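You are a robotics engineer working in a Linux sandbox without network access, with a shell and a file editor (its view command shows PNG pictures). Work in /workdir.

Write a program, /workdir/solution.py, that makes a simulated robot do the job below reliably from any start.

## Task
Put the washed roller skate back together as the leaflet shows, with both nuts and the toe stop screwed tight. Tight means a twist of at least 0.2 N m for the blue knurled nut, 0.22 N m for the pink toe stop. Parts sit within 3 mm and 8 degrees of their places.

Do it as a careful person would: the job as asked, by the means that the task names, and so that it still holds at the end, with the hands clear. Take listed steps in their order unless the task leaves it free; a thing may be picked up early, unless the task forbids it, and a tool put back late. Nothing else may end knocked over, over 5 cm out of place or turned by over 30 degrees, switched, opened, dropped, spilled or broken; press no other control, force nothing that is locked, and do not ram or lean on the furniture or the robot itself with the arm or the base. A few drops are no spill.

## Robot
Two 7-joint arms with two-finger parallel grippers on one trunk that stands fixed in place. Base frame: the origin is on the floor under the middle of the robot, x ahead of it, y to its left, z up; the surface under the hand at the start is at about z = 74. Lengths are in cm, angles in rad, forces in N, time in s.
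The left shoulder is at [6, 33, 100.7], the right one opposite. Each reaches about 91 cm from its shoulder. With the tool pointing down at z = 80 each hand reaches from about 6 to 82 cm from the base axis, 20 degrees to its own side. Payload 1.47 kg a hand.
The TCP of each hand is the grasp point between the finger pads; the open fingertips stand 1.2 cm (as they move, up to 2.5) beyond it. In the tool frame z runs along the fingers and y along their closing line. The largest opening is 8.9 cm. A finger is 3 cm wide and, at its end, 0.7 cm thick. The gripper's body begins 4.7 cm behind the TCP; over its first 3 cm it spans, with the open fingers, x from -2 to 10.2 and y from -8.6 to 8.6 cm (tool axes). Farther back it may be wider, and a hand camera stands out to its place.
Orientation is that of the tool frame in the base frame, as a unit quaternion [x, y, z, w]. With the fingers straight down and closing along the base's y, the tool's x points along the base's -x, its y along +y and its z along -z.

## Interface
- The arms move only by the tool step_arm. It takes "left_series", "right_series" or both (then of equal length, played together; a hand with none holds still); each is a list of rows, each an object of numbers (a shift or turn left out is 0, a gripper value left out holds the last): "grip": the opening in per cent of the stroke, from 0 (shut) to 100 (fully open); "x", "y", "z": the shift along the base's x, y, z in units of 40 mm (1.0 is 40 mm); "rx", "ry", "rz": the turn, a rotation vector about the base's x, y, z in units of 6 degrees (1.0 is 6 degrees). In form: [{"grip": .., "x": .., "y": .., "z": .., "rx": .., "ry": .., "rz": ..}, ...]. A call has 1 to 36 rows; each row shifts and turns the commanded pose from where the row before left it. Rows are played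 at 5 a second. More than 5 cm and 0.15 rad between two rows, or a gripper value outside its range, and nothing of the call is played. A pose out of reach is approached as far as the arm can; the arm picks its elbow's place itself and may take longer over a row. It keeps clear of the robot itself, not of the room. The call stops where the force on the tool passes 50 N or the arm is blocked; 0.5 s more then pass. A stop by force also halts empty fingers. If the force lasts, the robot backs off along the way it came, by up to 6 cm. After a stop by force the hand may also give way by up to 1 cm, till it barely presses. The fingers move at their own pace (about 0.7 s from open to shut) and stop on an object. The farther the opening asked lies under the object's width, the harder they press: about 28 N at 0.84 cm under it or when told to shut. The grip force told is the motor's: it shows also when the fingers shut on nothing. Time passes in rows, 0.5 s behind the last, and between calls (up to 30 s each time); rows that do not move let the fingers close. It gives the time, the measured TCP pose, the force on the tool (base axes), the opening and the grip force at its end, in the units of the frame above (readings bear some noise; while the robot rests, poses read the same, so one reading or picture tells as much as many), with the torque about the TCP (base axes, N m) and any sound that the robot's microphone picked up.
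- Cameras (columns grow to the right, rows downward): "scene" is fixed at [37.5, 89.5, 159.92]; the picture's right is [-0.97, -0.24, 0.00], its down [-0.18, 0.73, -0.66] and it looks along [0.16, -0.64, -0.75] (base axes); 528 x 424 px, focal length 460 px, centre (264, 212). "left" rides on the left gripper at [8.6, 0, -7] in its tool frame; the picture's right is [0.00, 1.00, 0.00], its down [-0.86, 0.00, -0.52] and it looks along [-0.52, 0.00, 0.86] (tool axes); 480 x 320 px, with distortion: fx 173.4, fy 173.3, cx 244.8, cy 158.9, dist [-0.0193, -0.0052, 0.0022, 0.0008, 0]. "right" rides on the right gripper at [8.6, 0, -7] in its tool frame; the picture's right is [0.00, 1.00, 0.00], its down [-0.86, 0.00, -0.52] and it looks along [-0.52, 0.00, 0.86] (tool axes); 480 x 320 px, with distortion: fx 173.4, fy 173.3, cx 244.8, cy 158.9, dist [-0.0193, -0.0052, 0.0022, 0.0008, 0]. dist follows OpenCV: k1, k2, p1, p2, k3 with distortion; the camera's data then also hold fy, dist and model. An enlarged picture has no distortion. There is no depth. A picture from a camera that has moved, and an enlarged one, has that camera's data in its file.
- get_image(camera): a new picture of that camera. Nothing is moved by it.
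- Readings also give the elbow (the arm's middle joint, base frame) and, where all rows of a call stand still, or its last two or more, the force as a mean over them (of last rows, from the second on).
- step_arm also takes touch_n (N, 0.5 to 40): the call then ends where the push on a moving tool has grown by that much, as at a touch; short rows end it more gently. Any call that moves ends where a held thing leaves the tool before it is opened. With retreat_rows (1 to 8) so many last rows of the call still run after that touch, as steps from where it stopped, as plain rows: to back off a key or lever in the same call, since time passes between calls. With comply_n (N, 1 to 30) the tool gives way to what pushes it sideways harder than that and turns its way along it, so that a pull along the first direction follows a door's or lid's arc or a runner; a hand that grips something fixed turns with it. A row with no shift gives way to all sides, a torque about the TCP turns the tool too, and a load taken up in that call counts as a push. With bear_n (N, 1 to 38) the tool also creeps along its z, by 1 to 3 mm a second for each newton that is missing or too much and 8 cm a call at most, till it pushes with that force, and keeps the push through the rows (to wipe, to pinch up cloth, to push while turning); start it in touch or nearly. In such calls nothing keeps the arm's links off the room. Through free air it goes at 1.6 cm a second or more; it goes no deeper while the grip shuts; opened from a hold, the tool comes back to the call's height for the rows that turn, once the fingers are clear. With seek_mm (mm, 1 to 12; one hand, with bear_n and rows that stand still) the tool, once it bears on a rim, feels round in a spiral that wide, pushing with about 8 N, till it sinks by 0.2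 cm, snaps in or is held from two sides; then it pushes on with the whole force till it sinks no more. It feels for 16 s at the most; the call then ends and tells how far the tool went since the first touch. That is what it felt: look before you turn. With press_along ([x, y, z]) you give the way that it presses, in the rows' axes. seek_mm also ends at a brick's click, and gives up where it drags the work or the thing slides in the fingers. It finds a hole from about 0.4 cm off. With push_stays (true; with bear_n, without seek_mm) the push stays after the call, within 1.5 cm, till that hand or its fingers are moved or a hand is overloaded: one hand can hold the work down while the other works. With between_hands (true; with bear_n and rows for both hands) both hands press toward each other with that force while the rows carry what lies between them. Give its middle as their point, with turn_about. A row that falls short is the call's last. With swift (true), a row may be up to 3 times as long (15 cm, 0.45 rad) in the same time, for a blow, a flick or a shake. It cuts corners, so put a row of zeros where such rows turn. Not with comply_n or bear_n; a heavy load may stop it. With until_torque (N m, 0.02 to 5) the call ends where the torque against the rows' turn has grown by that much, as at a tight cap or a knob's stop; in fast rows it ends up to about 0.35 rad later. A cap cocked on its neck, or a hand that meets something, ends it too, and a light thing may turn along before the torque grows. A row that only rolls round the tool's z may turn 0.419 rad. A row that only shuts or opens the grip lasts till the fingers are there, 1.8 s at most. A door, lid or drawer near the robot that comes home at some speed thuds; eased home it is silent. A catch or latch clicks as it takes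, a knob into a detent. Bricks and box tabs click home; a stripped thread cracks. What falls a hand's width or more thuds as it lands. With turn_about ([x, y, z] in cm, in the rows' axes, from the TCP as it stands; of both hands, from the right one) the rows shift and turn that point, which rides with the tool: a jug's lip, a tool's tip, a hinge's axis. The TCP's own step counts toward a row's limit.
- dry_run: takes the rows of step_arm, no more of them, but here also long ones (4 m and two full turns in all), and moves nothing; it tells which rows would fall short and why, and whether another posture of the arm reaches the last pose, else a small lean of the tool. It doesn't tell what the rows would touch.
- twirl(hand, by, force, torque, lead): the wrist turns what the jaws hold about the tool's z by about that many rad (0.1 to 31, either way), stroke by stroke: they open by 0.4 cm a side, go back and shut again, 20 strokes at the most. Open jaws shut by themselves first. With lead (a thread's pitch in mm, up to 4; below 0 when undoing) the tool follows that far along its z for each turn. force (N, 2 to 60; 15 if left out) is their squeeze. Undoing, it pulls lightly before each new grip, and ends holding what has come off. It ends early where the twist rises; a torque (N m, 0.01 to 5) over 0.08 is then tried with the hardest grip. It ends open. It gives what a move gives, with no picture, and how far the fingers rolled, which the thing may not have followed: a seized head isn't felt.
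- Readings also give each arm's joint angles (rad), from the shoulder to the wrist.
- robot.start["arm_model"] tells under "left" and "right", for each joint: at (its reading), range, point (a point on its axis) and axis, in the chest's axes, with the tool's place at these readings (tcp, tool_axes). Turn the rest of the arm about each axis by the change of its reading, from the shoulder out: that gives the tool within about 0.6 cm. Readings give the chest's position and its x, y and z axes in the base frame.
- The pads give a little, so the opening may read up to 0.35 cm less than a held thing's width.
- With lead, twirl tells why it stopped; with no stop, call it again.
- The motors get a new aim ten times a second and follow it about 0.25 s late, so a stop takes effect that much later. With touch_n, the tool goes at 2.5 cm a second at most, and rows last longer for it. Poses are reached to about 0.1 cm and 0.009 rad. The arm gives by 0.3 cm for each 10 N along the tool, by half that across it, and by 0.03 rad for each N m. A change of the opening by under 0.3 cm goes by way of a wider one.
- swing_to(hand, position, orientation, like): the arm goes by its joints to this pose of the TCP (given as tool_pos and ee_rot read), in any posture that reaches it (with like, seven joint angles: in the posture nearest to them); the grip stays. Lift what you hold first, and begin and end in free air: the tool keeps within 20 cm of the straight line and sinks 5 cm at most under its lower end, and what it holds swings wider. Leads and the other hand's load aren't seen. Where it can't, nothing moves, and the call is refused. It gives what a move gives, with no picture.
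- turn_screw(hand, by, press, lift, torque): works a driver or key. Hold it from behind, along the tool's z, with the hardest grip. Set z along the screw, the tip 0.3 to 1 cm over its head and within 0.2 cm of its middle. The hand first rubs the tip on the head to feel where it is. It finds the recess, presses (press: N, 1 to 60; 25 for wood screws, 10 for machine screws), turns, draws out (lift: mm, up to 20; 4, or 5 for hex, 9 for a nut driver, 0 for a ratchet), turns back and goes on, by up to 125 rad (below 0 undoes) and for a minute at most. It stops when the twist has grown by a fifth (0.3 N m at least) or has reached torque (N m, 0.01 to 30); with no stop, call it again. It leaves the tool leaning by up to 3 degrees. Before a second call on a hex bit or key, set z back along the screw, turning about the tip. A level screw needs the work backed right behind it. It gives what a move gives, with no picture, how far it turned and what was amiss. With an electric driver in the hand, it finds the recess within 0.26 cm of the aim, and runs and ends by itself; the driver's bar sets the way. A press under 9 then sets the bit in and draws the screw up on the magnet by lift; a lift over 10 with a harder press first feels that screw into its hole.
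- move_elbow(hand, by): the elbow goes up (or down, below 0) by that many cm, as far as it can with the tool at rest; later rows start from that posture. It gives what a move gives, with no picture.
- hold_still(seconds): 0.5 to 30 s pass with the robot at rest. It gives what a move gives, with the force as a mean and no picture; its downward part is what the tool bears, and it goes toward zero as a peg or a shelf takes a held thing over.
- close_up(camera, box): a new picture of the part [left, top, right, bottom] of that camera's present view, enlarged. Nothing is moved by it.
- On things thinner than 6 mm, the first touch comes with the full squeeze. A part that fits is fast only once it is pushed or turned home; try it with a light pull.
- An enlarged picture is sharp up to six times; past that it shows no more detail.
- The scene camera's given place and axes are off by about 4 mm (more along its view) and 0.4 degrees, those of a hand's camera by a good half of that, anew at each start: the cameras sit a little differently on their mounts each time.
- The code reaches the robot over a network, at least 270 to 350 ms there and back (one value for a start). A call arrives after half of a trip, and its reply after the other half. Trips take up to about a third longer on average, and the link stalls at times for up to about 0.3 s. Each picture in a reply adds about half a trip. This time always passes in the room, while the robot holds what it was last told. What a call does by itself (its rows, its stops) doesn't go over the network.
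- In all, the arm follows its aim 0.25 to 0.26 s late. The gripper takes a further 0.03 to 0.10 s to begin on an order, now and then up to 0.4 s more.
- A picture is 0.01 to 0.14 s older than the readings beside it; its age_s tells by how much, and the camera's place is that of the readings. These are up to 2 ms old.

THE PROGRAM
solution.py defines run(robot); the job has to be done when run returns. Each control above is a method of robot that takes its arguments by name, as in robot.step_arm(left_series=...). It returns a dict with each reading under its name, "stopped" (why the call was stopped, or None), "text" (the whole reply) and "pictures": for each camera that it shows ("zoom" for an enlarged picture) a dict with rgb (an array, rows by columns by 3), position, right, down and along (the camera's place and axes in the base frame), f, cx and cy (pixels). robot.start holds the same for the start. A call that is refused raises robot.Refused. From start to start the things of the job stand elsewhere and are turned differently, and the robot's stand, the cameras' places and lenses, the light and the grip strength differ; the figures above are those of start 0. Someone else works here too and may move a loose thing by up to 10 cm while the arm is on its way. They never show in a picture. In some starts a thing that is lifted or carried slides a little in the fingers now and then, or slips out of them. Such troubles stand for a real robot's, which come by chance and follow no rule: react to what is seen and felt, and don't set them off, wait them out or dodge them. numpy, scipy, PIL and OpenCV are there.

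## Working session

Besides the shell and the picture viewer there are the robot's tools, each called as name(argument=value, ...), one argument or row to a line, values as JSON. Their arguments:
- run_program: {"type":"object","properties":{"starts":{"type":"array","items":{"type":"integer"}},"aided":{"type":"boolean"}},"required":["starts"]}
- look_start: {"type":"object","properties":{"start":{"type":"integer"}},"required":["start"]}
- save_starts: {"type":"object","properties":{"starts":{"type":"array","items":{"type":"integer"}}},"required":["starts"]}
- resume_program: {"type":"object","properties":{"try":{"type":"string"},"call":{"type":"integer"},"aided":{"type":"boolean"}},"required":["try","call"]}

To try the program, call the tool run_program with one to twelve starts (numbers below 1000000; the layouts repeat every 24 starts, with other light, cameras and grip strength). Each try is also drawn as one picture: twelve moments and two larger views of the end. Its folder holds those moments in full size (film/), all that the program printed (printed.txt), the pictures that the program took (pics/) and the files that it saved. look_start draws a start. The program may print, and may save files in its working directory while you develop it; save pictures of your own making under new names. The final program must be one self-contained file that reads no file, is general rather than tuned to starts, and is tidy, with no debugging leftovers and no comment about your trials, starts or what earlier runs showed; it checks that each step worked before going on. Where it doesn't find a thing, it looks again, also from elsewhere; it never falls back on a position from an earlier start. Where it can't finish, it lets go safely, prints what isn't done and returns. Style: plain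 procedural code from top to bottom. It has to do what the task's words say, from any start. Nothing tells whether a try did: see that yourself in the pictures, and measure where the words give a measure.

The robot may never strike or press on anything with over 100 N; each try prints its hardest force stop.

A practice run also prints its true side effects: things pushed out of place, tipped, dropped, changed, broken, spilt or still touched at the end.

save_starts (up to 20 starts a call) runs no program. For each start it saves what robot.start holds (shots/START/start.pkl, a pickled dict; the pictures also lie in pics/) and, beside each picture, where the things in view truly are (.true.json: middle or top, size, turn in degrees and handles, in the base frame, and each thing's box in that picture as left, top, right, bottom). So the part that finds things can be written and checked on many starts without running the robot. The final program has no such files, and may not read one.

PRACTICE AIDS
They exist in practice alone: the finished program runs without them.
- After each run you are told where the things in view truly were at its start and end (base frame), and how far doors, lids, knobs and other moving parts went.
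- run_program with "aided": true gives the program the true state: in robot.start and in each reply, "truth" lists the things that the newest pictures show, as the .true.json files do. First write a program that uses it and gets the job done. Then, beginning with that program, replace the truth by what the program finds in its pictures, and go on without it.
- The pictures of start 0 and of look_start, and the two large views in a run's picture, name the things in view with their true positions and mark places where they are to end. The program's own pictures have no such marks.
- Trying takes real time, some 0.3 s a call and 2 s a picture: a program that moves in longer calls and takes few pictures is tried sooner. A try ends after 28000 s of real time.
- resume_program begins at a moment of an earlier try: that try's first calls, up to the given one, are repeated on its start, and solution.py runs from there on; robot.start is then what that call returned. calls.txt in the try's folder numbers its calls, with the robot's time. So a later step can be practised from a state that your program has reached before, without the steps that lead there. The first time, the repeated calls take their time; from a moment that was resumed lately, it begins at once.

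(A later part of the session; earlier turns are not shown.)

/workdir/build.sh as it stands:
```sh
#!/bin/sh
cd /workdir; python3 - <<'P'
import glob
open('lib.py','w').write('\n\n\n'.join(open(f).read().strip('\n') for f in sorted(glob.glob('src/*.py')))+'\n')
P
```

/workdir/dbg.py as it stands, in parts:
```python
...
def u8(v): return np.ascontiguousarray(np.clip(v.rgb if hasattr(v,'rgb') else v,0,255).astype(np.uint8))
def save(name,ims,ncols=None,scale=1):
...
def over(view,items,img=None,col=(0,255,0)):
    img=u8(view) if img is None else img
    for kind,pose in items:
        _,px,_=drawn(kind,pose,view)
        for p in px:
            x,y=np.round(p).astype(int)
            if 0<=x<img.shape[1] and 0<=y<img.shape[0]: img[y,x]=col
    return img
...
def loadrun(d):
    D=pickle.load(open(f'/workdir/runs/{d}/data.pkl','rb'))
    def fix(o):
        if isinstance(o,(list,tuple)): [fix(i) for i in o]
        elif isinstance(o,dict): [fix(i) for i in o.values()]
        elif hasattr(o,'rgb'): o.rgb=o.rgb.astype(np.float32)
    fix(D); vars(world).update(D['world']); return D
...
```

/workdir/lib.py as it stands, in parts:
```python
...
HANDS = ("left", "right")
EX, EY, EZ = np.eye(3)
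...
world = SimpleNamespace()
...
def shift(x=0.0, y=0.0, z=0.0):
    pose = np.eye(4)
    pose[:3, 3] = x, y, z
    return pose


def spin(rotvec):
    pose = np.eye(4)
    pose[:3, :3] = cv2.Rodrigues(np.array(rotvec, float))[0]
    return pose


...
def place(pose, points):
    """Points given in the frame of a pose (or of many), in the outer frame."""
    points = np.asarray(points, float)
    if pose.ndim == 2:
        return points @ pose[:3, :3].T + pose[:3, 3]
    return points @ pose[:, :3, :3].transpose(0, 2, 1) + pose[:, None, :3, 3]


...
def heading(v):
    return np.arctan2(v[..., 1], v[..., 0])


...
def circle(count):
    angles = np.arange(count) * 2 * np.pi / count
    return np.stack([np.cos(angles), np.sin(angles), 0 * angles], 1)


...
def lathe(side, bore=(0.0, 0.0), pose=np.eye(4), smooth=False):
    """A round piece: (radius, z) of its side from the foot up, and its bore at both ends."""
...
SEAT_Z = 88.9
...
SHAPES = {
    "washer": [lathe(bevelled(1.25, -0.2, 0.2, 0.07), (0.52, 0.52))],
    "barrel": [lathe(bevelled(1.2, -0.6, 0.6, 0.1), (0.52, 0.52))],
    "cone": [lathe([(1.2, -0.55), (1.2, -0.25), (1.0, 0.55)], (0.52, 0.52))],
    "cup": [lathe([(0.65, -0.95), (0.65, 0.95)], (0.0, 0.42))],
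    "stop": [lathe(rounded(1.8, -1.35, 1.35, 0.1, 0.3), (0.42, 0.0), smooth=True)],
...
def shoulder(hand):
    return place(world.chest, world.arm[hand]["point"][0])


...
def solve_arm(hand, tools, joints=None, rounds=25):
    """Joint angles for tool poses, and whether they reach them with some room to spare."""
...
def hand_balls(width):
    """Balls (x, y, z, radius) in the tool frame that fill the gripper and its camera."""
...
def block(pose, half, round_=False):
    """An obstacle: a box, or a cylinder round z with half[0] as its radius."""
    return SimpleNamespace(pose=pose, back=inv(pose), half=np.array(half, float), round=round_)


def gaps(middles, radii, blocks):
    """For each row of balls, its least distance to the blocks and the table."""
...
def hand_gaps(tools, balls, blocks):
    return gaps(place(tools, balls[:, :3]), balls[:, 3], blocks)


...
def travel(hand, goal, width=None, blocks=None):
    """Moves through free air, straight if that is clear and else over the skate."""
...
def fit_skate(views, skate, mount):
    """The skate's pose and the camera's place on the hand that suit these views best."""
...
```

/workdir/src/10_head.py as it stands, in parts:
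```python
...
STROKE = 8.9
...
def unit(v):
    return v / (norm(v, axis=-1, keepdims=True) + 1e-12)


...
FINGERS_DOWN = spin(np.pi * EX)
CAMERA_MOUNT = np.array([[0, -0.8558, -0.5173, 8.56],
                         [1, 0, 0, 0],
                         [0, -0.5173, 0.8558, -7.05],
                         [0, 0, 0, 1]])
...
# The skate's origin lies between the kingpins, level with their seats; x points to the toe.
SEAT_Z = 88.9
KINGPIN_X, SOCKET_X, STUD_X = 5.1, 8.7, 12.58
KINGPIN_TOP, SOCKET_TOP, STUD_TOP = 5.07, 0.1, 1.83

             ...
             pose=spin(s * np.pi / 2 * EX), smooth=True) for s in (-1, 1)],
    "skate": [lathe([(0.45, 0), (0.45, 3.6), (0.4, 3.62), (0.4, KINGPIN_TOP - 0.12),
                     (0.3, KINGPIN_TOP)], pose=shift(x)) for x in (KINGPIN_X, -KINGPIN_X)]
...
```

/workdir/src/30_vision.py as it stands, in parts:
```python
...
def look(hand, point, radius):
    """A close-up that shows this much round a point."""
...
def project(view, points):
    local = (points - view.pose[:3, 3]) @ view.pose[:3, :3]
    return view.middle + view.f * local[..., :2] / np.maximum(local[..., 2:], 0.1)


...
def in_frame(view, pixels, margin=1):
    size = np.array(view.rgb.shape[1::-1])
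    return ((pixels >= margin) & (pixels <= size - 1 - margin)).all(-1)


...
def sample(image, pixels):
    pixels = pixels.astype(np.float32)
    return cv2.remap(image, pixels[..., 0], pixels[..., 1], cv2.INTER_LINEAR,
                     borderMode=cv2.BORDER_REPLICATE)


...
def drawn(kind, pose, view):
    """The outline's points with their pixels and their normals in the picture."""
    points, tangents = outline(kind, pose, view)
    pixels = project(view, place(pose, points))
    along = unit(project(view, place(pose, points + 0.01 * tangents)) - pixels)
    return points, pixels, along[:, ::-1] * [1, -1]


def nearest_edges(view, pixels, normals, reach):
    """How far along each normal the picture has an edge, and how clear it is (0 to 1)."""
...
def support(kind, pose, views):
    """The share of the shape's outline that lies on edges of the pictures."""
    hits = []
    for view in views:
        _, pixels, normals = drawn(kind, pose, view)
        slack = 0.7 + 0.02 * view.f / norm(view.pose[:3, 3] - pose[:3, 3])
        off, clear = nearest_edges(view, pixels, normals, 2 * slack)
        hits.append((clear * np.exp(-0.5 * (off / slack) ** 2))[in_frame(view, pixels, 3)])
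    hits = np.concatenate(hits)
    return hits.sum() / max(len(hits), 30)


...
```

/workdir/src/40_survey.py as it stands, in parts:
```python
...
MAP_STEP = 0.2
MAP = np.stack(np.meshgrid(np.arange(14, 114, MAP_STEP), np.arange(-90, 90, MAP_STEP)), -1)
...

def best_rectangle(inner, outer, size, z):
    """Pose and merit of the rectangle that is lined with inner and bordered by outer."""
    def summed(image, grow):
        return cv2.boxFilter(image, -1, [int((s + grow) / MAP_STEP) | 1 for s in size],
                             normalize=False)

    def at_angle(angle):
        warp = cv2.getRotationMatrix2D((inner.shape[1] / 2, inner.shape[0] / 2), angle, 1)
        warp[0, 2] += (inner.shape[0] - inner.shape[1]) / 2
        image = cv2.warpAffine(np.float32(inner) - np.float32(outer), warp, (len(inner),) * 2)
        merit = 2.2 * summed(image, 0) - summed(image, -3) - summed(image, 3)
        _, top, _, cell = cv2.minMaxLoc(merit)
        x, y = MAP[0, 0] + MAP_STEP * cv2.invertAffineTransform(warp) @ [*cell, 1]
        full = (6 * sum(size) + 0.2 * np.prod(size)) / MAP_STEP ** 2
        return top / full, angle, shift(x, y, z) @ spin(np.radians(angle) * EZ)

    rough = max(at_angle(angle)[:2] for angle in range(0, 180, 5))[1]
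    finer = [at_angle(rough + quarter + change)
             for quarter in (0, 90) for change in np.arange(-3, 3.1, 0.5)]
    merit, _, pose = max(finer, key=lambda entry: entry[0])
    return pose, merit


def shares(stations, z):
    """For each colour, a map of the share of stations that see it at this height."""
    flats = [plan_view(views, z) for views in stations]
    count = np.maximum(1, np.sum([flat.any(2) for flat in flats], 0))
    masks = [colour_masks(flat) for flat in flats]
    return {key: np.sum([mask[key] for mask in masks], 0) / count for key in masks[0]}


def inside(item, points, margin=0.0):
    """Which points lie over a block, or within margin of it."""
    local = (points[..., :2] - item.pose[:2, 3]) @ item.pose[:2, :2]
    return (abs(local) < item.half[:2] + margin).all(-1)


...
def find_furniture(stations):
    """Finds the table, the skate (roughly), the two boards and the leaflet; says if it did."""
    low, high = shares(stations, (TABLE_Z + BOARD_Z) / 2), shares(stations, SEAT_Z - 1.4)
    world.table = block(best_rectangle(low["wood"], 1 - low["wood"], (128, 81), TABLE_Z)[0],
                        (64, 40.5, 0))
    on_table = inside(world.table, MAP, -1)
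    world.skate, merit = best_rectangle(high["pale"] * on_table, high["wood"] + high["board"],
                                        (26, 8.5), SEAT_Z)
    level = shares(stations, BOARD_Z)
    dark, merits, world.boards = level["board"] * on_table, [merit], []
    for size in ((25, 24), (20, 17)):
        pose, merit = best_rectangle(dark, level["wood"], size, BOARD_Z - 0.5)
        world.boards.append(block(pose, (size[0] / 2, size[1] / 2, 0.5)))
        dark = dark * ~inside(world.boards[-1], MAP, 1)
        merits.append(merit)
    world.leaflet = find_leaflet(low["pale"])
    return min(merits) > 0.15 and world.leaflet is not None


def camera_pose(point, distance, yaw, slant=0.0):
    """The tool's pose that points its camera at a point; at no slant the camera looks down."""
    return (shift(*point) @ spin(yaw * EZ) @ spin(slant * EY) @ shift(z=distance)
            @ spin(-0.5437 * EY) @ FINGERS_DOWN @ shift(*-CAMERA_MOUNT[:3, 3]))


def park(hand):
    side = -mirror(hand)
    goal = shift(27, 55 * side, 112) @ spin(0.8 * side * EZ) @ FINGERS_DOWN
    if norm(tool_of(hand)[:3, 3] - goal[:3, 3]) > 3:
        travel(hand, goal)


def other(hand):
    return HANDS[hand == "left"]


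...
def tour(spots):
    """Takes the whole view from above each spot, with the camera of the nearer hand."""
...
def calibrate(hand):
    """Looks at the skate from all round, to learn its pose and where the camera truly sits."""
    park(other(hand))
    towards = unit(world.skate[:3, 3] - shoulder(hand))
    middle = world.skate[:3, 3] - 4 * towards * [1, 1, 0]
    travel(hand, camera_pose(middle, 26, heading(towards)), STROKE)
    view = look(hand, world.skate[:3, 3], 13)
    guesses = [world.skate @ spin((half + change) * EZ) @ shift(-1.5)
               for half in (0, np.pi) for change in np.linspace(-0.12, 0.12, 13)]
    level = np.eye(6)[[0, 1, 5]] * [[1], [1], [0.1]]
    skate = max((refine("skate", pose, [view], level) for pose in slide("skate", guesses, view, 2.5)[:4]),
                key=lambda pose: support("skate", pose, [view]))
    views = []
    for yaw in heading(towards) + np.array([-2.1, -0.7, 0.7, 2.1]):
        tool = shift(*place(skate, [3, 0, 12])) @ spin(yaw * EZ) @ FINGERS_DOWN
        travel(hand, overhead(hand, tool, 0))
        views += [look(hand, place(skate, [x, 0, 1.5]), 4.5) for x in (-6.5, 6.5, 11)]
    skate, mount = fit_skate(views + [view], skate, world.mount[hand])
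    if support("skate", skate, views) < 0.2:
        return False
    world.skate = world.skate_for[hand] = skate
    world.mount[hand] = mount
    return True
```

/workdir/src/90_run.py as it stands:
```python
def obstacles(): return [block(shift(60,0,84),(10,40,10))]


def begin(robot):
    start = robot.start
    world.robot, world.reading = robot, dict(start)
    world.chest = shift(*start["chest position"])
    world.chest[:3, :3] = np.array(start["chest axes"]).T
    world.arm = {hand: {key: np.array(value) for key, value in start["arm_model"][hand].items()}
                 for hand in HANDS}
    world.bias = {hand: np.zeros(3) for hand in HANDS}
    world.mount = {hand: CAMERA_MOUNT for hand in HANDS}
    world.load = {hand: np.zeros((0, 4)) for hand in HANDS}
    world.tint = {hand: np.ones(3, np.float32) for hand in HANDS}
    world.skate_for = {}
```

View /workdir/v/a.png

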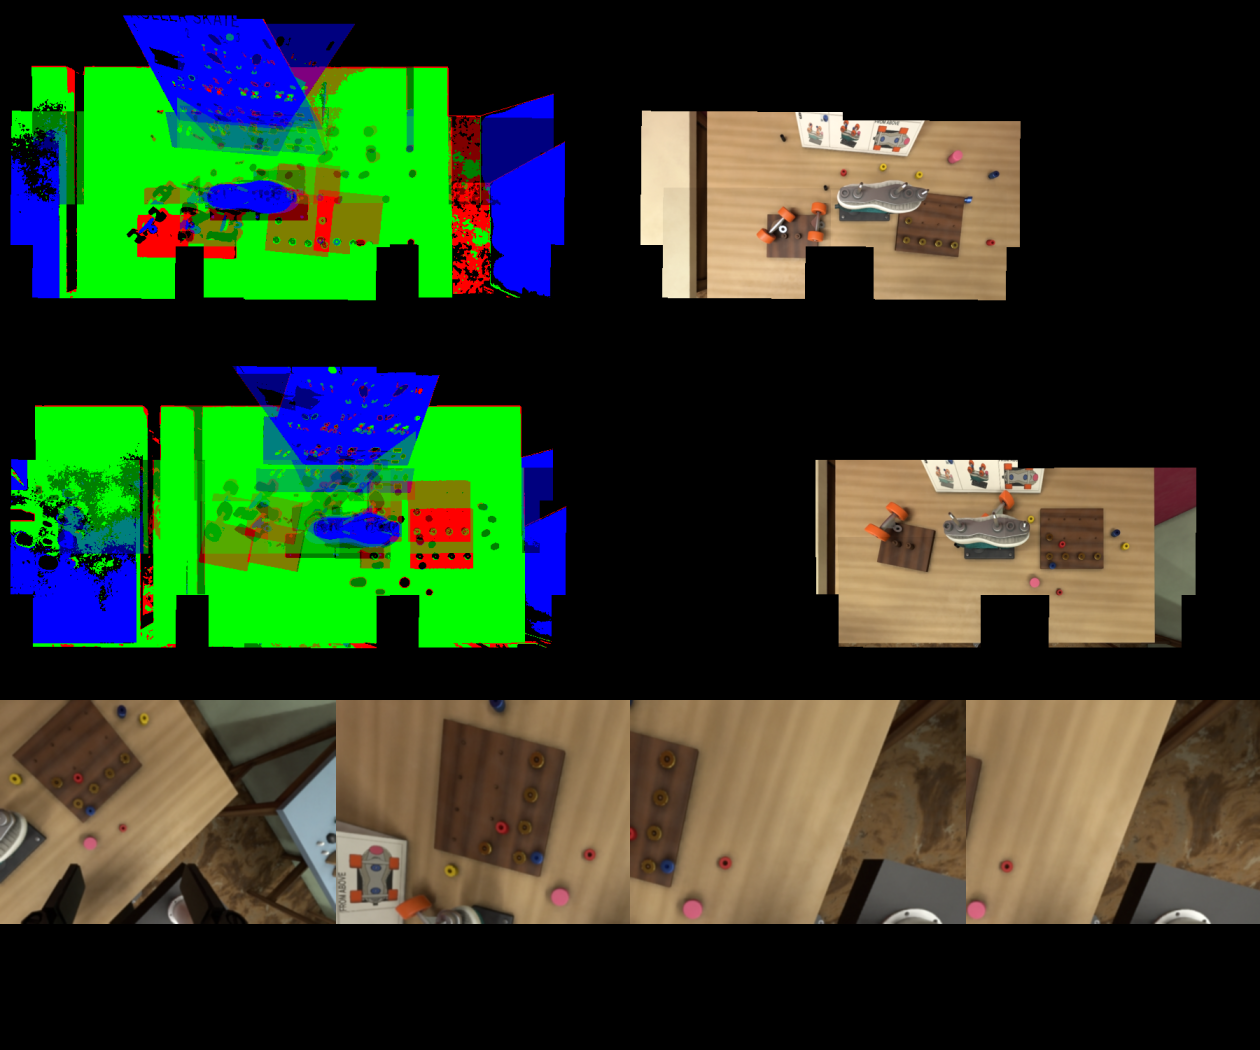

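```bash
cd /workdir && python3 - <<'E'
s=open('src/40_survey.py').read()
a=s.index('def best_rectangle'); b=s.index('def shares')
s=s[:a]+'''def best_rectangle(inner, outer, size, z):
    """Pose and merit (0 to 1) of the rectangle best lined with inner and bordered by outer."""
    def band(image, low, high):
        boxes = [[int((side + grow) / MAP_STEP) | 1 for side in size] for grow in (low, high)]
        small, large = (cv2.boxFilter(image, -1, box, normalize=False) for box in boxes)
        return (large - small) / float(np.prod(boxes[1]) - np.prod(boxes[0]))

    def at_angle(angle):
        warp = cv2.getRotationMatrix2D((inner.shape[1] / 2, inner.shape[0] / 2), angle, 1)
        warp[0, 2] += (inner.shape[0] - inner.shape[1]) / 2
        lining, border = (cv2.warpAffine(np.float32(image), warp, (len(inner),) * 2)
                          for image in (inner, outer))
        _, merit, _, cell = cv2.minMaxLoc(band(lining, -5, 0) * band(border, 0, 4))
        x, y = MAP[0, 0] + MAP_STEP * cv2.invertAffineTransform(warp) @ [*cell, 1]
        return merit, angle, shift(x, y, z) @ spin(np.radians(angle) * EZ)

    rough = max(at_angle(angle)[:2] for angle in range(0, 180, 5))[1]
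    finer = [at_angle(rough + quarter + change)
             for quarter in (0, 90) for change in np.arange(-3, 3.1, 0.5)]
    merit, _, pose = max(finer, key=lambda entry: entry[0])
    return pose, merit


'''+s[b:]
s=s.replace('''    on_table = inside(world.table, MAP, -1)
    world.skate, merit = best_rectangle(high["pale"] * on_table, high["wood"] + high["board"],
                                        (26, 8.5), SEAT_Z)
''','''    world.skate, merit = best_rectangle(high["pale"] ** 2, high["wood"] + high["board"],
                                        (26, 8.5), SEAT_Z)
''').replace('level["board"] * on_table','level["board"]')
open('src/40_survey.py','w').write(s)
E
./build.sh; python3 - <<'E'
from dbg import *
for s in (0,6):
    D=loadrun(f'011_start{s}')
    print([(round(float(support('skate',world.skate,[v])),2),int(in_frame(v,drawn('skate',world.skate,v)[1]).sum())) for v in D['calleft']])
    _b=lib.best_rectangle
    def br(*a):
        p,m=_b(*a); print(a[2],p[:2,3],np.degrees(heading(p[:3,0])).round(1),round(m,2)); return p,m
    lib.best_rectangle=br
    print(find_furniture(D['stations'])); lib.best_rectangle=_b
E
```

```text
[(0.01, 906), (0.01, 292), (0.0, 135), (0.0, 311), (0.07, 323), (0.0, 313), (0.0, 534), (0.0, 372), (0.0, 413), (0.0, 506), (0.0, 372), (0.0, 391), (0.0, 469)]
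(128, 81) [62.8 18.6] 90.0 0.65
(26, 8.5) [57.96 18.2 ] 85.0 0.4
(25, 24) [51.95 -5.57] 84.0 0.75
(20, 17) [47.04 48.5 ] 89.0 0.39
True
[(0.13, 535), (0.0, 0), (0.0, 0), (0.0, 0), (0.0, 0), (0.0, 0), (0.0, 0), (0.0, 0), (0.0, 0), (0.0, 0), (0.33, 27), (0.27, 17), (0.26, 17)]
(128, 81) [ 63.  -11.8] 90.0 0.6
(26, 8.5) [ 63.14 -12.17] 85.0 0.39
(25, 24) [ 66.  -42.6] 90.0 0.73
(20, 17) [62.97 23.02] 79.0 0.69
True
```

```bash
cd /workdir && sed -i 's/max(len(hits), 30)/max(len(hits), 50 * len(views))/' src/30_vision.py && ./build.sh
```

```text
(no output)
```

run_program(
  starts=[1,6],
  aided=true,
)

```text
start 1: the program ran to its end; ended at 95 s after 61 calls; force stops 0; side effects: none; picture: runs/012_start1/film.png
truly, at the start (base frame, cm): brass washer middle [43.4, 0.0, 76.0], turned -90.0 degrees; brass washer middle [43.3, -6.2, 76.0], turned -90.0 degrees; brass washer middle [43.3, -12.4, 76.0], turned -90.0 degrees; brass washer middle [43.3, -18.6, 76.0], turned -90.0 degrees; brass washer middle [50.9, 0.0, 76.0], turned -90.0 degrees; pivot cup middle [77.7, -0.5, 74.9], turned 83.0 degrees; yellow barrel cushion middle [71.7, -2.2, 74.6], turned -152.0 degrees; red cone cushion middle [51.6, -7.8, 75.5], turned 100.0 degrees; wheeled truck middle [57.5, 58.0, 76.6], turned 10.0 degrees; pivot cup middle [49.6, 23.6, 74.9], turned 60.0 degrees; yellow barrel cushion middle [57.9, -30.1, 74.6], turned -51.0 degrees; red cone cushion middle [73.6, 13.4, 74.5], turned -64.0 degrees; wheeled truck middle [46.0, 39.8, 77.6], turned -129.0 degrees; blue knurled nut middle [73.3, -14.1, 74.9], turned 8.0 degrees; blue knurled nut middle [51.1, -24.4, 75.2], turned 0.0 degrees; pink toe stop middle [41.6, -38.5, 75.4], turned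 180.0 degrees
truly, at the end (base frame, cm): brass washer middle [43.4, 0.0, 76.0], turned -90.0 degrees; brass washer middle [43.3, -6.2, 76.0], turned -90.0 degrees; brass washer middle [43.3, -12.4, 76.0], turned -90.0 degrees; brass washer middle [43.3, -18.6, 76.0], turned -90.0 degrees; brass washer middle [50.9, 0.0, 76.0], turned -90.0 degrees; pivot cup middle [77.7, -0.5, 74.9], turned 83.0 degrees; yellow barrel cushion middle [71.7, -2.2, 74.6], turned -152.0 degrees; red cone cushion middle [51.6, -7.8, 75.5], turned 100.0 degrees; wheeled truck middle [57.5, 58.0, 76.6], turned 10.0 degrees; pivot cup middle [49.6, 23.6, 74.9], turned 60.0 degrees; yellow barrel cushion middle [57.9, -30.1, 74.6], turned -51.0 degrees; red cone cushion middle [73.6, 13.4, 74.5], turned -64.0 degrees; wheeled truck middle [46.0, 39.8, 77.6], turned -129.0 degrees; blue knurled nut middle [73.3, -14.1, 74.9], turned 8.0 degrees; blue knurled nut middle [51.1, -24.4, 75.2], turned 0.0 degrees; pink toe stop middle [41.6, -38.5, 75.4], turned 180.0 degrees
right True True [57.97 14.81] -90.1 0.64 [-0.04 -0.03 -0.15] [ 0.06 -0.28  0.09]
left True True [58.08 14.72] -90.81 0.64 [-0.09  0.14 -0.1 ] [-0.   -0.92  1.52]

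start 6: the program ran to its end; ended at 95 s after 61 calls; force stops 0; side effects: none; picture: runs/012_start6/film.png
truly, at the start (base frame, cm): brass washer middle [58.5, -33.7, 76.0], turned -90.0 degrees; brass washer middle [58.5, -39.9, 76.0], turned -90.0 degrees; brass washer middle [58.5, -46.1, 76.0], turned -90.0 degrees; brass washer middle [58.5, -52.3, 76.0], turned -90.0 degrees; brass washer middle [66.0, -33.7, 76.0], turned -90.0 degrees; yellow barrel cushion middle [62.9, -64.3, 74.6], turned 53.0 degrees; red cone cushion middle [44.5, -38.0, 74.5], turned 71.0 degrees; wheeled truck middle [70.4, 26.6, 77.6], turned 60.0 degrees; yellow barrel cushion middle [73.8, -26.6, 74.6], turned 177.0 degrees; red cone cushion middle [63.3, -38.7, 75.5], turned -88.0 degrees; wheeled truck middle [75.5, -13.3, 76.6], turned -134.0 degrees; blue knurled nut middle [67.9, -60.1, 74.9], turned 41.0 degrees; blue knurled nut middle [54.8, -34.7, 75.9], turned 88.0 degrees; pink toe stop middle [48.4, -27.8, 75.4], turned -155.0 degrees
truly, at the end (base frame, cm): brass washer middle [58.5, -33.7, 76.0], turned -90.0 degrees; brass washer middle [58.5, -39.9, 76.0], turned -90.0 degrees; brass washer middle [58.5, -46.1, 76.0], turned -90.0 degrees; brass washer middle [58.5, -52.3, 76.0], turned -90.0 degrees; brass washer middle [66.0, -33.7, 76.0], turned -90.0 degrees; yellow barrel cushion middle [62.9, -64.3, 74.6], turned 53.0 degrees; red cone cushion middle [44.5, -38.0, 74.5], turned 71.0 degrees; wheeled truck middle [70.4, 26.6, 77.6], turned 60.0 degrees; yellow barrel cushion middle [73.8, -26.6, 74.6], turned 177.0 degrees; red cone cushion middle [63.3, -38.7, 75.5], turned -88.0 degrees; wheeled truck middle [75.5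, -13.3, 76.6], turned -134.0 degrees; blue knurled nut middle [67.9, -60.1, 74.9], turned 41.0 degrees; blue knurled nut middle [54.8, -34.7, 75.9], turned 88.0 degrees; pink toe stop middle [48.4, -27.8, 75.4], turned -155.0 degrees; leaflet middle [94.5, -9.6, 87.3], turned -91.0 degrees; truck rest middle [63.1, 23.4, 75.6], turned -101.0 degrees
right True True [ 63.   -10.19] -89.95 0.68 [ 0.08  0.09 -0.22] [ 0.32 -0.08  0.05]
left True True [ 63.1  -10.23] -90.28 0.61 [ 0.23 -0.17 -0.02] [ 0.2  -0.24  0.75]
```

```bash
cd /workdir && python3 - <<'E'
from dbg import *
D=loadrun('012_start1')
save('a.png',[over(v,[('skate',world.skate)]) for v in D['calleft'][:12]],3,1)
E
```

```text
(no output)
```

View /workdir/v/a.png

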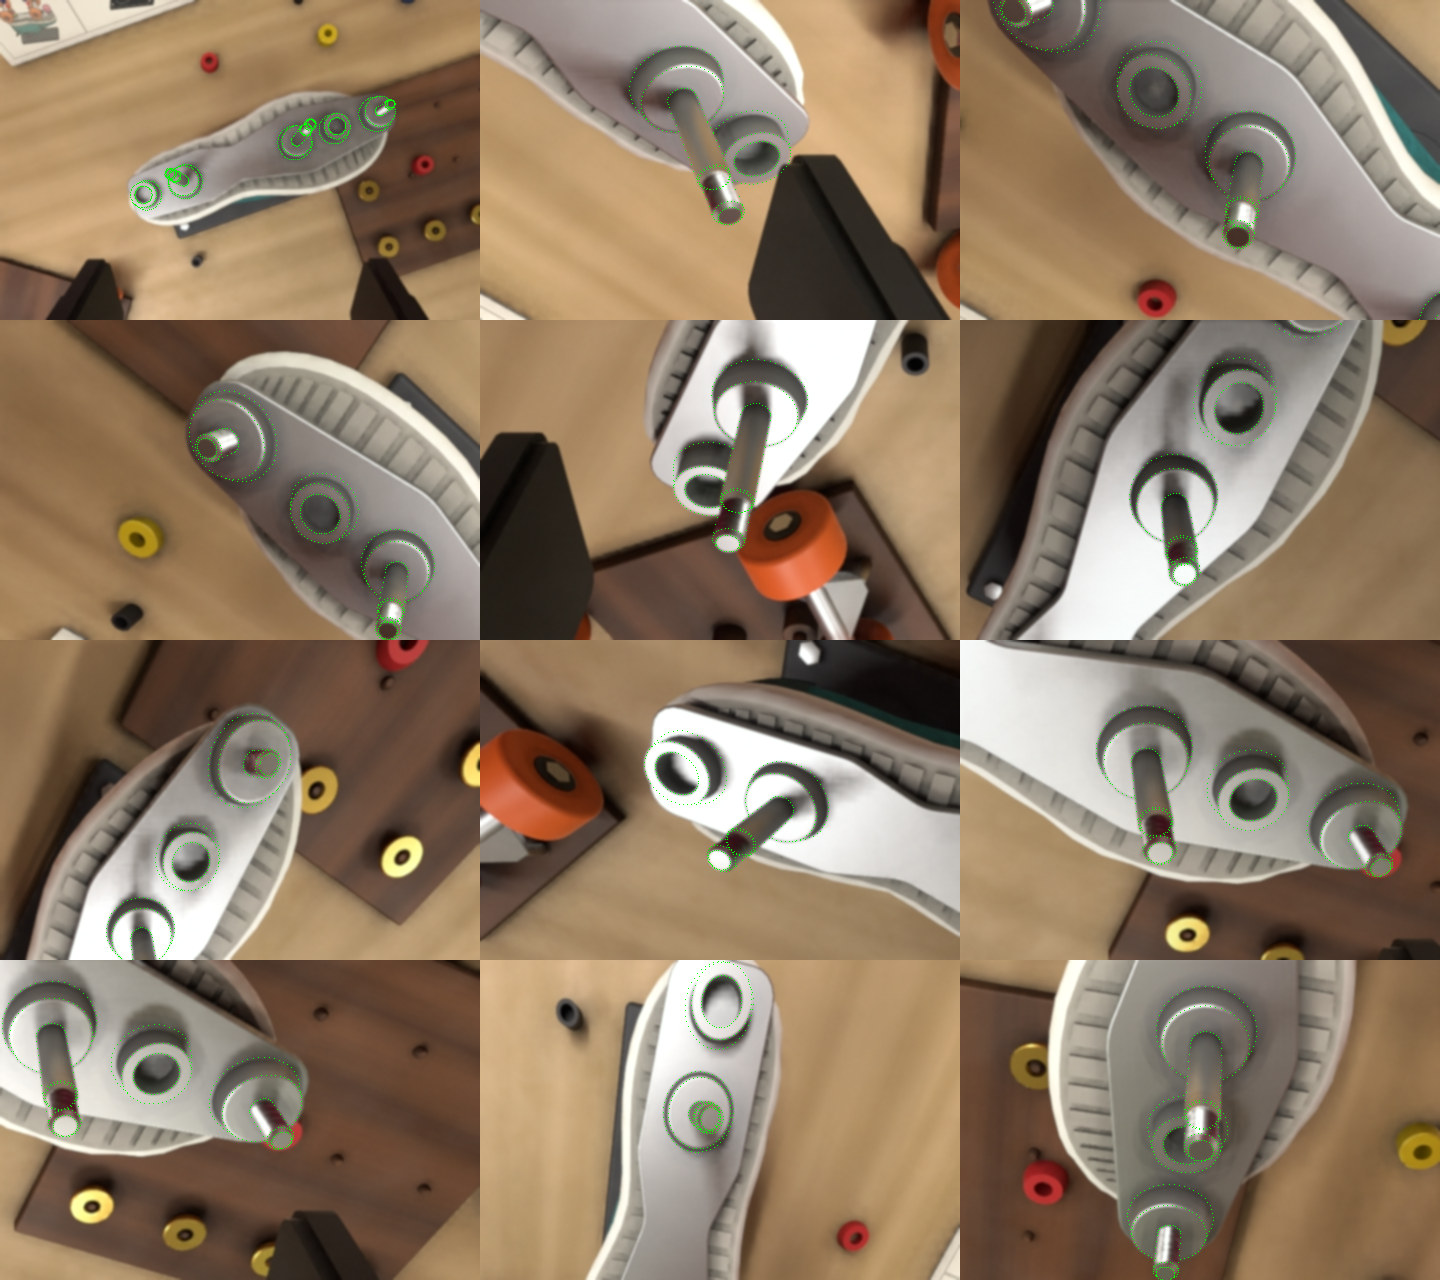

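```bash
cd /workdir && cat > t2.py <<'E'
from dbg import *
import copy
P=dict(kx=5.1,sx=8.7,tx=12.58,kr=.45,kh=3.6,tr=.4,kt=5.07,top=.3,ch=.12,st=1.83,so=1.1,si=.73,sz=.1,slow=-.8,slr=1.13,er=1.3,elr=1.45,elow=-.8,ur=1.3,ulr=1.45,uz=0.)
def mk(p):
    p=SimpleNamespace(**p)
    SHAPES['skate']=([lathe([(p.kr,0),(p.kr,p.kh),(p.tr,p.kh+.02),(p.tr,p.kt-p.ch),(p.top,p.kt)],pose=shift(x)) for x in (p.kx,-p.kx)]
    +[lathe([(p.tr,p.uz),(p.tr,p.st-p.ch),(p.top,p.st)],pose=shift(p.tx))]
    +[lathe([(p.slr,p.slow),(p.so,p.sz)],(0,p.si),shift(x)) for x in (p.sx,-p.sx)]
    +[lathe([(p.elr,p.elow),(p.er,0)],pose=shift(x)) for x in (p.kx,-p.kx)]+[lathe([(p.ulr,p.elow),(p.ur,p.uz)],pose=shift(p.tx))])
sets=[]
for s in (1,6):
    D=loadrun(f'012_start{s}')
    for h in HANDS: sets.append([D['cal'+h],world.skate_for[h],world.mount[h]])
def cost(p):
    mk(p); t=0;n=0
    for V,sk,_ in sets:
        for v in V[1::2]:
            _,px,nr=drawn('skate',sk,v); off,c=nearest_edges(v,px,nr,3.)
            t+=(c*np.exp(-.5*(off/1.)**2)).sum(); n+=in_frame(v,px,3).sum()
    return t/n
for it,steps in enumerate(((-.2,-.15,-.1,-.05,.05,.1,.15,.2),(-.08,-.04,-.02,.02,.04,.08),(-.03,-.01,.01,.03),(-.02,-.01,.01,.02))):
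    for k in P:
        P[k]=round(max([P[k]]+[P[k]+d for d in steps if k not in('ch','tr','top','kr') or abs(d)<.09],key=lambda x:cost({**P,k:x})),3)
    mk(P)
    for e in sets: e[1],e[2]=fit_skate(*e)
    print(round(cost(P),3),P,flush=True)
E
time python3 t2.py
```

```text
0.658 {'kx': 5.1, 'sx': 8.7, 'tx': 12.58, 'kr': 0.45, 'kh': 3.8, 'tr': 0.4, 'kt': 5.07, 'top': 0.3, 'ch': 0.17, 'st': 1.83, 'so': 1.1, 'si': 0.73, 'sz': 0.1, 'slow': -0.85, 'slr': 1.13, 'er': 1.25, 'elr': 1.5, 'elow': -0.8, 'ur': 1.3, 'ulr': 1.45, 'uz': 0.0}
0.679 {'kx': 5.1, 'sx': 8.7, 'tx': 12.58, 'kr': 0.45, 'kh': 3.84, 'tr': 0.4, 'kt': 5.07, 'top': 0.3, 'ch': 0.17, 'st': 1.81, 'so': 1.08, 'si': 0.73, 'sz': 0.1, 'slow': -0.83, 'slr': 1.13, 'er': 1.23, 'elr': 1.5, 'elow': -0.78, 'ur': 1.28, 'ulr': 1.45, 'uz': 0.08}
0.69 {'kx': 5.1, 'sx': 8.7, 'tx': 12.59, 'kr': 0.45, 'kh': 3.85, 'tr': 0.39, 'kt': 5.07, 'top': 0.29, 'ch': 0.16, 'st': 1.8, 'so': 1.08, 'si': 0.74, 'sz': 0.1, 'slow': -0.83, 'slr': 1.14, 'er': 1.23, 'elr': 1.49, 'elow': -0.79, 'ur': 1.25, 'ulr': 1.44, 'uz': 0.07}
0.692 {'kx': 5.1, 'sx': 8.7, 'tx': 12.59, 'kr': 0.45, 'kh': 3.84, 'tr': 0.39, 'kt': 5.07, 'top': 0.29, 'ch': 0.15, 'st': 1.81, 'so': 1.08, 'si': 0.74, 'sz': 0.1, 'slow': -0.81, 'slr': 1.14, 'er': 1.23, 'elr': 1.49, 'elow': -0.79, 'ur': 1.26, 'ulr': 1.44, 'uz': 0.06}
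real	1m26.635s
user	1m26.614s
sys	0m0.068s
```

```bash
cd /workdir && cat > t3.py <<'E'
from dbg import *
D=loadrun('012_start1')
for S in D['stations']:
    for v in S: v.pose=v.tool@world.mount[v.hand]
def plane(views,pose,hx,hy,st=0.05):
    g=np.stack(np.meshgrid(np.arange(-hx,hx,st),np.arange(hy,-hy,-st)),-1); pts=place(pose,np.dstack([g,0*g[...,0]]))
    out=np.zeros(pts.shape,np.float32)
    for v in views:
        px=project(v,pts); s=in_frame(v,px); out[s]=sample(v.rgb,px)[s]
    im=u8(out)
    for x in range(-int(hx)//2*2,int(hx),2):
        for y in range(-int(hy)//2*2,int(hy),2): cv2.circle(im,(int((x+hx)/st),int((hy-y)/st)),2 if x%10==0 and y%10==0 else 1,(0,255,0),-1)
    return im
S=D['stations']; sk=world.skate
ims=[plane([D['calleft'][0]],sk@shift(z=-2),18,8),plane(S[0],sk@shift(z=-14),18,8),plane(S[1],sk@shift(z=-14),18,8),plane(S[2],sk@shift(z=-14),18,8)]
find_furniture(S)
ims+=[plane(S[2],world.boards[0].pose@shift(z=.9),18,12),plane(S[0],world.boards[1].pose@shift(z=2.7),18,12)]
save('a.png',[np.vstack(ims[0::2]),np.vstack(ims[1::2])],2)
print([b.pose[:3,3] for b in world.boards])
E
python3 t3.py
```

```text
[array([50.79, -9.03, 74.5 ]), array([46.7 , 45.84, 74.5 ])]
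```

View /workdir/v/a.png

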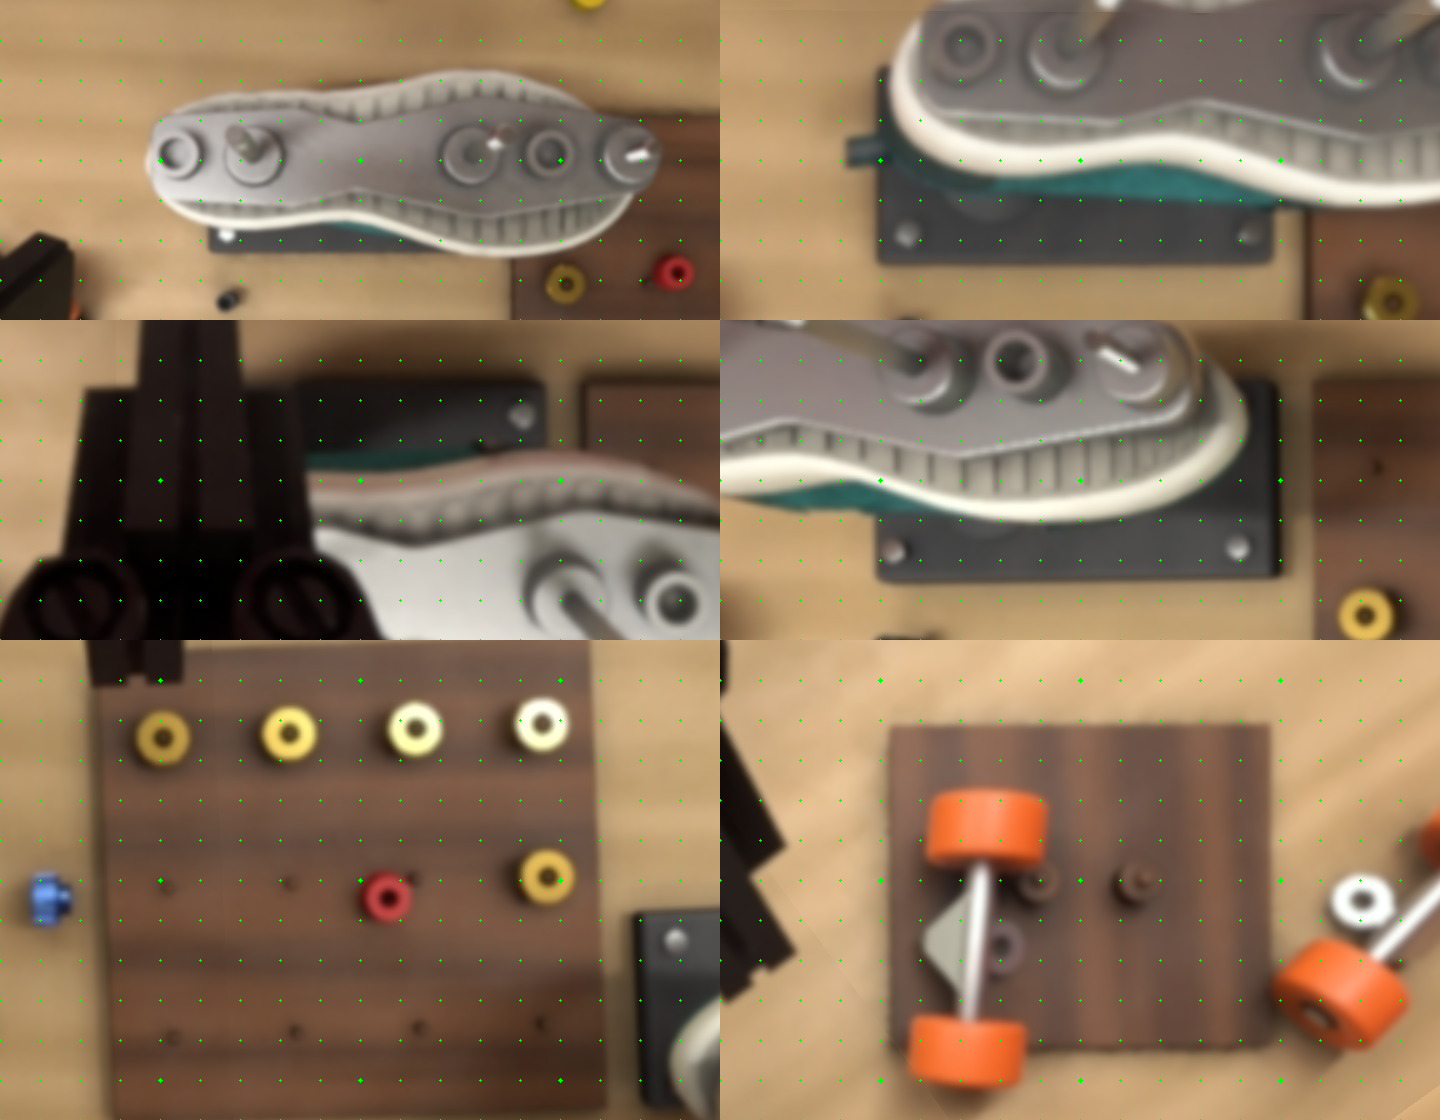

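```bash
cd /workdir && python3 - <<'E'
s=open('src/10_head.py').read()
a=s.index('    "skate": [')
s=s[:a]+'''    "skate": [lathe([(0.45, 0), (0.45, 3.74), (0.39, 3.76), (0.39, KINGPIN_TOP - 0.14),
                     (0.29, KINGPIN_TOP)], pose=shift(x)) for x in (KINGPIN_X, -KINGPIN_X)]
    + [lathe([(0.39, 0), (0.39, STUD_TOP - 0.14), (0.29, STUD_TOP)], pose=shift(STUD_X))]
    + [lathe([(1.14, -0.9), (1.08, 0)], (0.0, 0.74), shift(x)) for x in (SOCKET_X, -SOCKET_X)]
    + [lathe([(1.48, -0.9), (1.24, -0.06)], pose=shift(x))
       for x in (KINGPIN_X, -KINGPIN_X, STUD_X)],
}
'''
s=s.replace('SEAT_Z = 88.9','SEAT_Z = 89.0').replace('KINGPIN_TOP, SOCKET_TOP, STUD_TOP = 5.07, 0.1, 1.83','KINGPIN_TOP, STUD_TOP = 4.98, 1.7').replace('8.7, 12.58','8.7, 12.6')
open('src/10_head.py','w').write(s)
s=open('src/40_survey.py').read()
s=s.replace('((25, 24), (20, 17))','((24.8, 23), (20, 17))')
s=s.replace('''    for yaw in heading(towards) + np.array([-2.1, -0.7, 0.7, 2.1]):
        tool = shift(*place(skate, [3, 0, 12])) @ spin(yaw * EZ) @ FINGERS_DOWN
''','''    for yaw, x, y in ((-2.1, -4, 0), (-0.7, 11, 0), (0.7, -3, 0), (2.1, 9, 0), (0, 3, -5)):
        point = place(skate, [x, 0, 12]) + y * towards
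        tool = shift(*point) @ spin((heading(towards) + yaw) * EZ) @ FINGERS_DOWN
''')
s=s.replace('np.linspace(-0.12, 0.12, 13)','np.linspace(-0.18, 0.18, 19)')
open('src/40_survey.py','w').write(s)
s=open('src/90_run.py').read()
s=s[s.index('def begin'):]+'''    world.skate = world.leaflet = None
    world.boards, world.parts, world.mounted = [], [], []
'''
open('src/90_run.py','w').write(s)
E
cat > src/50_parts.py <<'E'
# ---------------------------------------------------------------- what is in the way

def blocks_of(kind, pose, margin=0.0):
    found = [block(pose @ piece.pose @ shift(z=(piece.low + piece.high) / 2),
                   margin + np.array([piece.radius, piece.radius, (piece.high - piece.low) / 2]), True)
             for piece in SHAPES[kind]]
    if kind == "truck":
        found.append(block(pose @ shift(0.7, 0, -0.8), margin + np.array([1.7, 2.6, 1.3])))
    return found


def furniture():
    if not world.skate_for:
        return [block(shift(62, 0, 84), (18, 60, 10))]
    found = blocks_of("skate", world.skate)[:3]
    found += [block(world.skate @ shift(1.8, 0, -4.4), (12.6, 4.8, 3.2)),
              block(world.skate @ shift(2.0, 0, -0.8), (12.2, 1.6, 0.8)),
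              block(world.skate @ shift(-1.0, 0, -11), (11.0, 4.2, 4.0)),
              block(world.skate @ shift(0, 0, -14.4), (10.1, 5.1, 0.6)), world.leaflet]
    board, rest = world.boards
    found += [block(item.pose, item.half + [0.2, 0.2, 0]) for item in world.boards]
    found += [block(board.pose @ shift(x, y, 0.8), (0.5, 0.5, 0.35), True)
              for x in (-9.3, -3.1, 3.1, 9.3) for y in (-7.6, 0, 7.6)]
    return found + [block(rest.pose @ shift(x, 0, 1.6), (1.3, 1.3, 1.1), True) for x in (-2.5, 2.5)]


def obstacles(but=None):
    found = furniture()
    for part in world.parts + world.mounted:
        if part is not but:
            found += blocks_of(part.kind, part.pose, 0 if part.exact else 0.5)
    return found


def in_sight(eyes, point, blocks):
    """By how much the line from each eye to a point passes the blocks."""
    rays = unit(eyes - point)
    return gaps(point + np.arange(3.0, 30)[:, None] * rays[:, None], 0, blocks)


def viewpoints(hand, point, count=2):
    """Tool poses above the skate's height that show a point well, each from another side."""
    ahead = heading(point - shoulder(hand))
    spots = np.vstack([circle(16) * radius for radius in (4, 9, 14, 20, 27, 35)]) + point
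    tools = np.array([camera_pose((x, y, SEAT_Z + 22), 0, ahead) for x, y, _ in spots])
    cameras = tools @ CAMERA_MOUNT
    joints, reached = solve_arm(hand, tools)
    tall = furniture() + [b for part in world.mounted for b in blocks_of(part.kind, part.pose)]
    local = place(inv(cameras), point[None])[:, 0]
    merit = np.minimum(in_sight(cameras[:, :3, 3], point, tall), 2.0) - 0.06 * norm(local, axis=1)
    merit -= 5 * (local[:, 1] > 0.4 * local[:, 2]) + 5 * (local[:, 1] < -0.8 * local[:, 2])
    merit -= 5 * ((local[:, 1] > -0.02 * local[:, 2]) & (abs(local[:, 0]) > 0.2 * local[:, 2]))
    merit[~reached | (hand_gaps(tools, hand_balls(STROKE), tall) < 2)] = -np.inf
    rays, chosen = unit(cameras[:, :3, 3] - point), []
    for _ in range(count):
        if merit.max() > -6:
            chosen.append(tools[merit.argmax()])
            merit = merit - 6 * np.maximum(0, 0.6 - norm(rays - rays[merit.argmax()], axis=1))
    return chosen


def nearer_hand(point):
    return min(HANDS, key=lambda hand: norm(point - shoulder(hand)))
E
./build.sh
cat > hooks.py <<'E'
from dbg import *
LOG=[]; TRUTH=[]
KIND={'brass washer':'washer','pivot cup':'cup','yellow barrel cushion':'barrel','red cone cushion':'cone','wheeled truck':'truck','blue knurled nut':'nut','pink toe stop':'stop'}
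_p=lib.picture; _c=lib.call
def pic(h,b):
    v=_p(h,b); LOG.append(v); v.clock=world.reading['clock']; return v
def call(name,**a):
    r=_c(name,**a)
    for t in r.get('truth') or []:
        if not any(t['name']==u['name'] and norm(np.subtract(t['centre'],u['centre']))<.5 for u in TRUTH if 'centre' in u) and 'centre' in t: TRUTH.append(t)
    return r
lib.picture=picture=pic; lib.call=call
def dump(out,name='data.pkl'):
    for v in LOG: v.rgb=v.rgb.astype(np.float16)
    out['world']={k:v for k,v in vars(world).items() if k not in('robot','reading')}; out['truth']=TRUTH
    pickle.dump(out,open(name,'wb'))
E
cat > solution.py <<'E'
import sys; sys.path.insert(0,'/workdir')
from hooks import *
def run(robot):
    begin(robot); out={}
    S=tour([(45,30),(72,23),(45,-20),(72,-17)]); out['stations']=S
    ok=find_furniture(S)
    for hand in HANDS[::-1]:
        n=len(LOG); r=calibrate(hand); out['cal'+hand]=LOG[n:]
        print(hand,ok,r,world.skate[:2,3],np.degrees(heading(world.skate[:3,0])).round(2),round(support('skate',world.skate,LOG[n+1:]),2))
    out['parts']=[]
    for t in sorted([t for t in TRUTH if t['name'] in KIND],key=lambda t:-t['centre'][1]):
        p=np.array(t['centre']); hand=nearer_hand(p); park(other(hand)); V=[]
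        for tool in viewpoints(hand,p):
            travel(hand,tool,STROKE); V.append(look(hand,p,9 if 'truck' in t['name'] else 3))
        out['parts'].append((t,V))
    dump(out)
E
df -h /workdir | tail -1
```

```text
/dev/vda        252G  1.8G   80G   3% /
```

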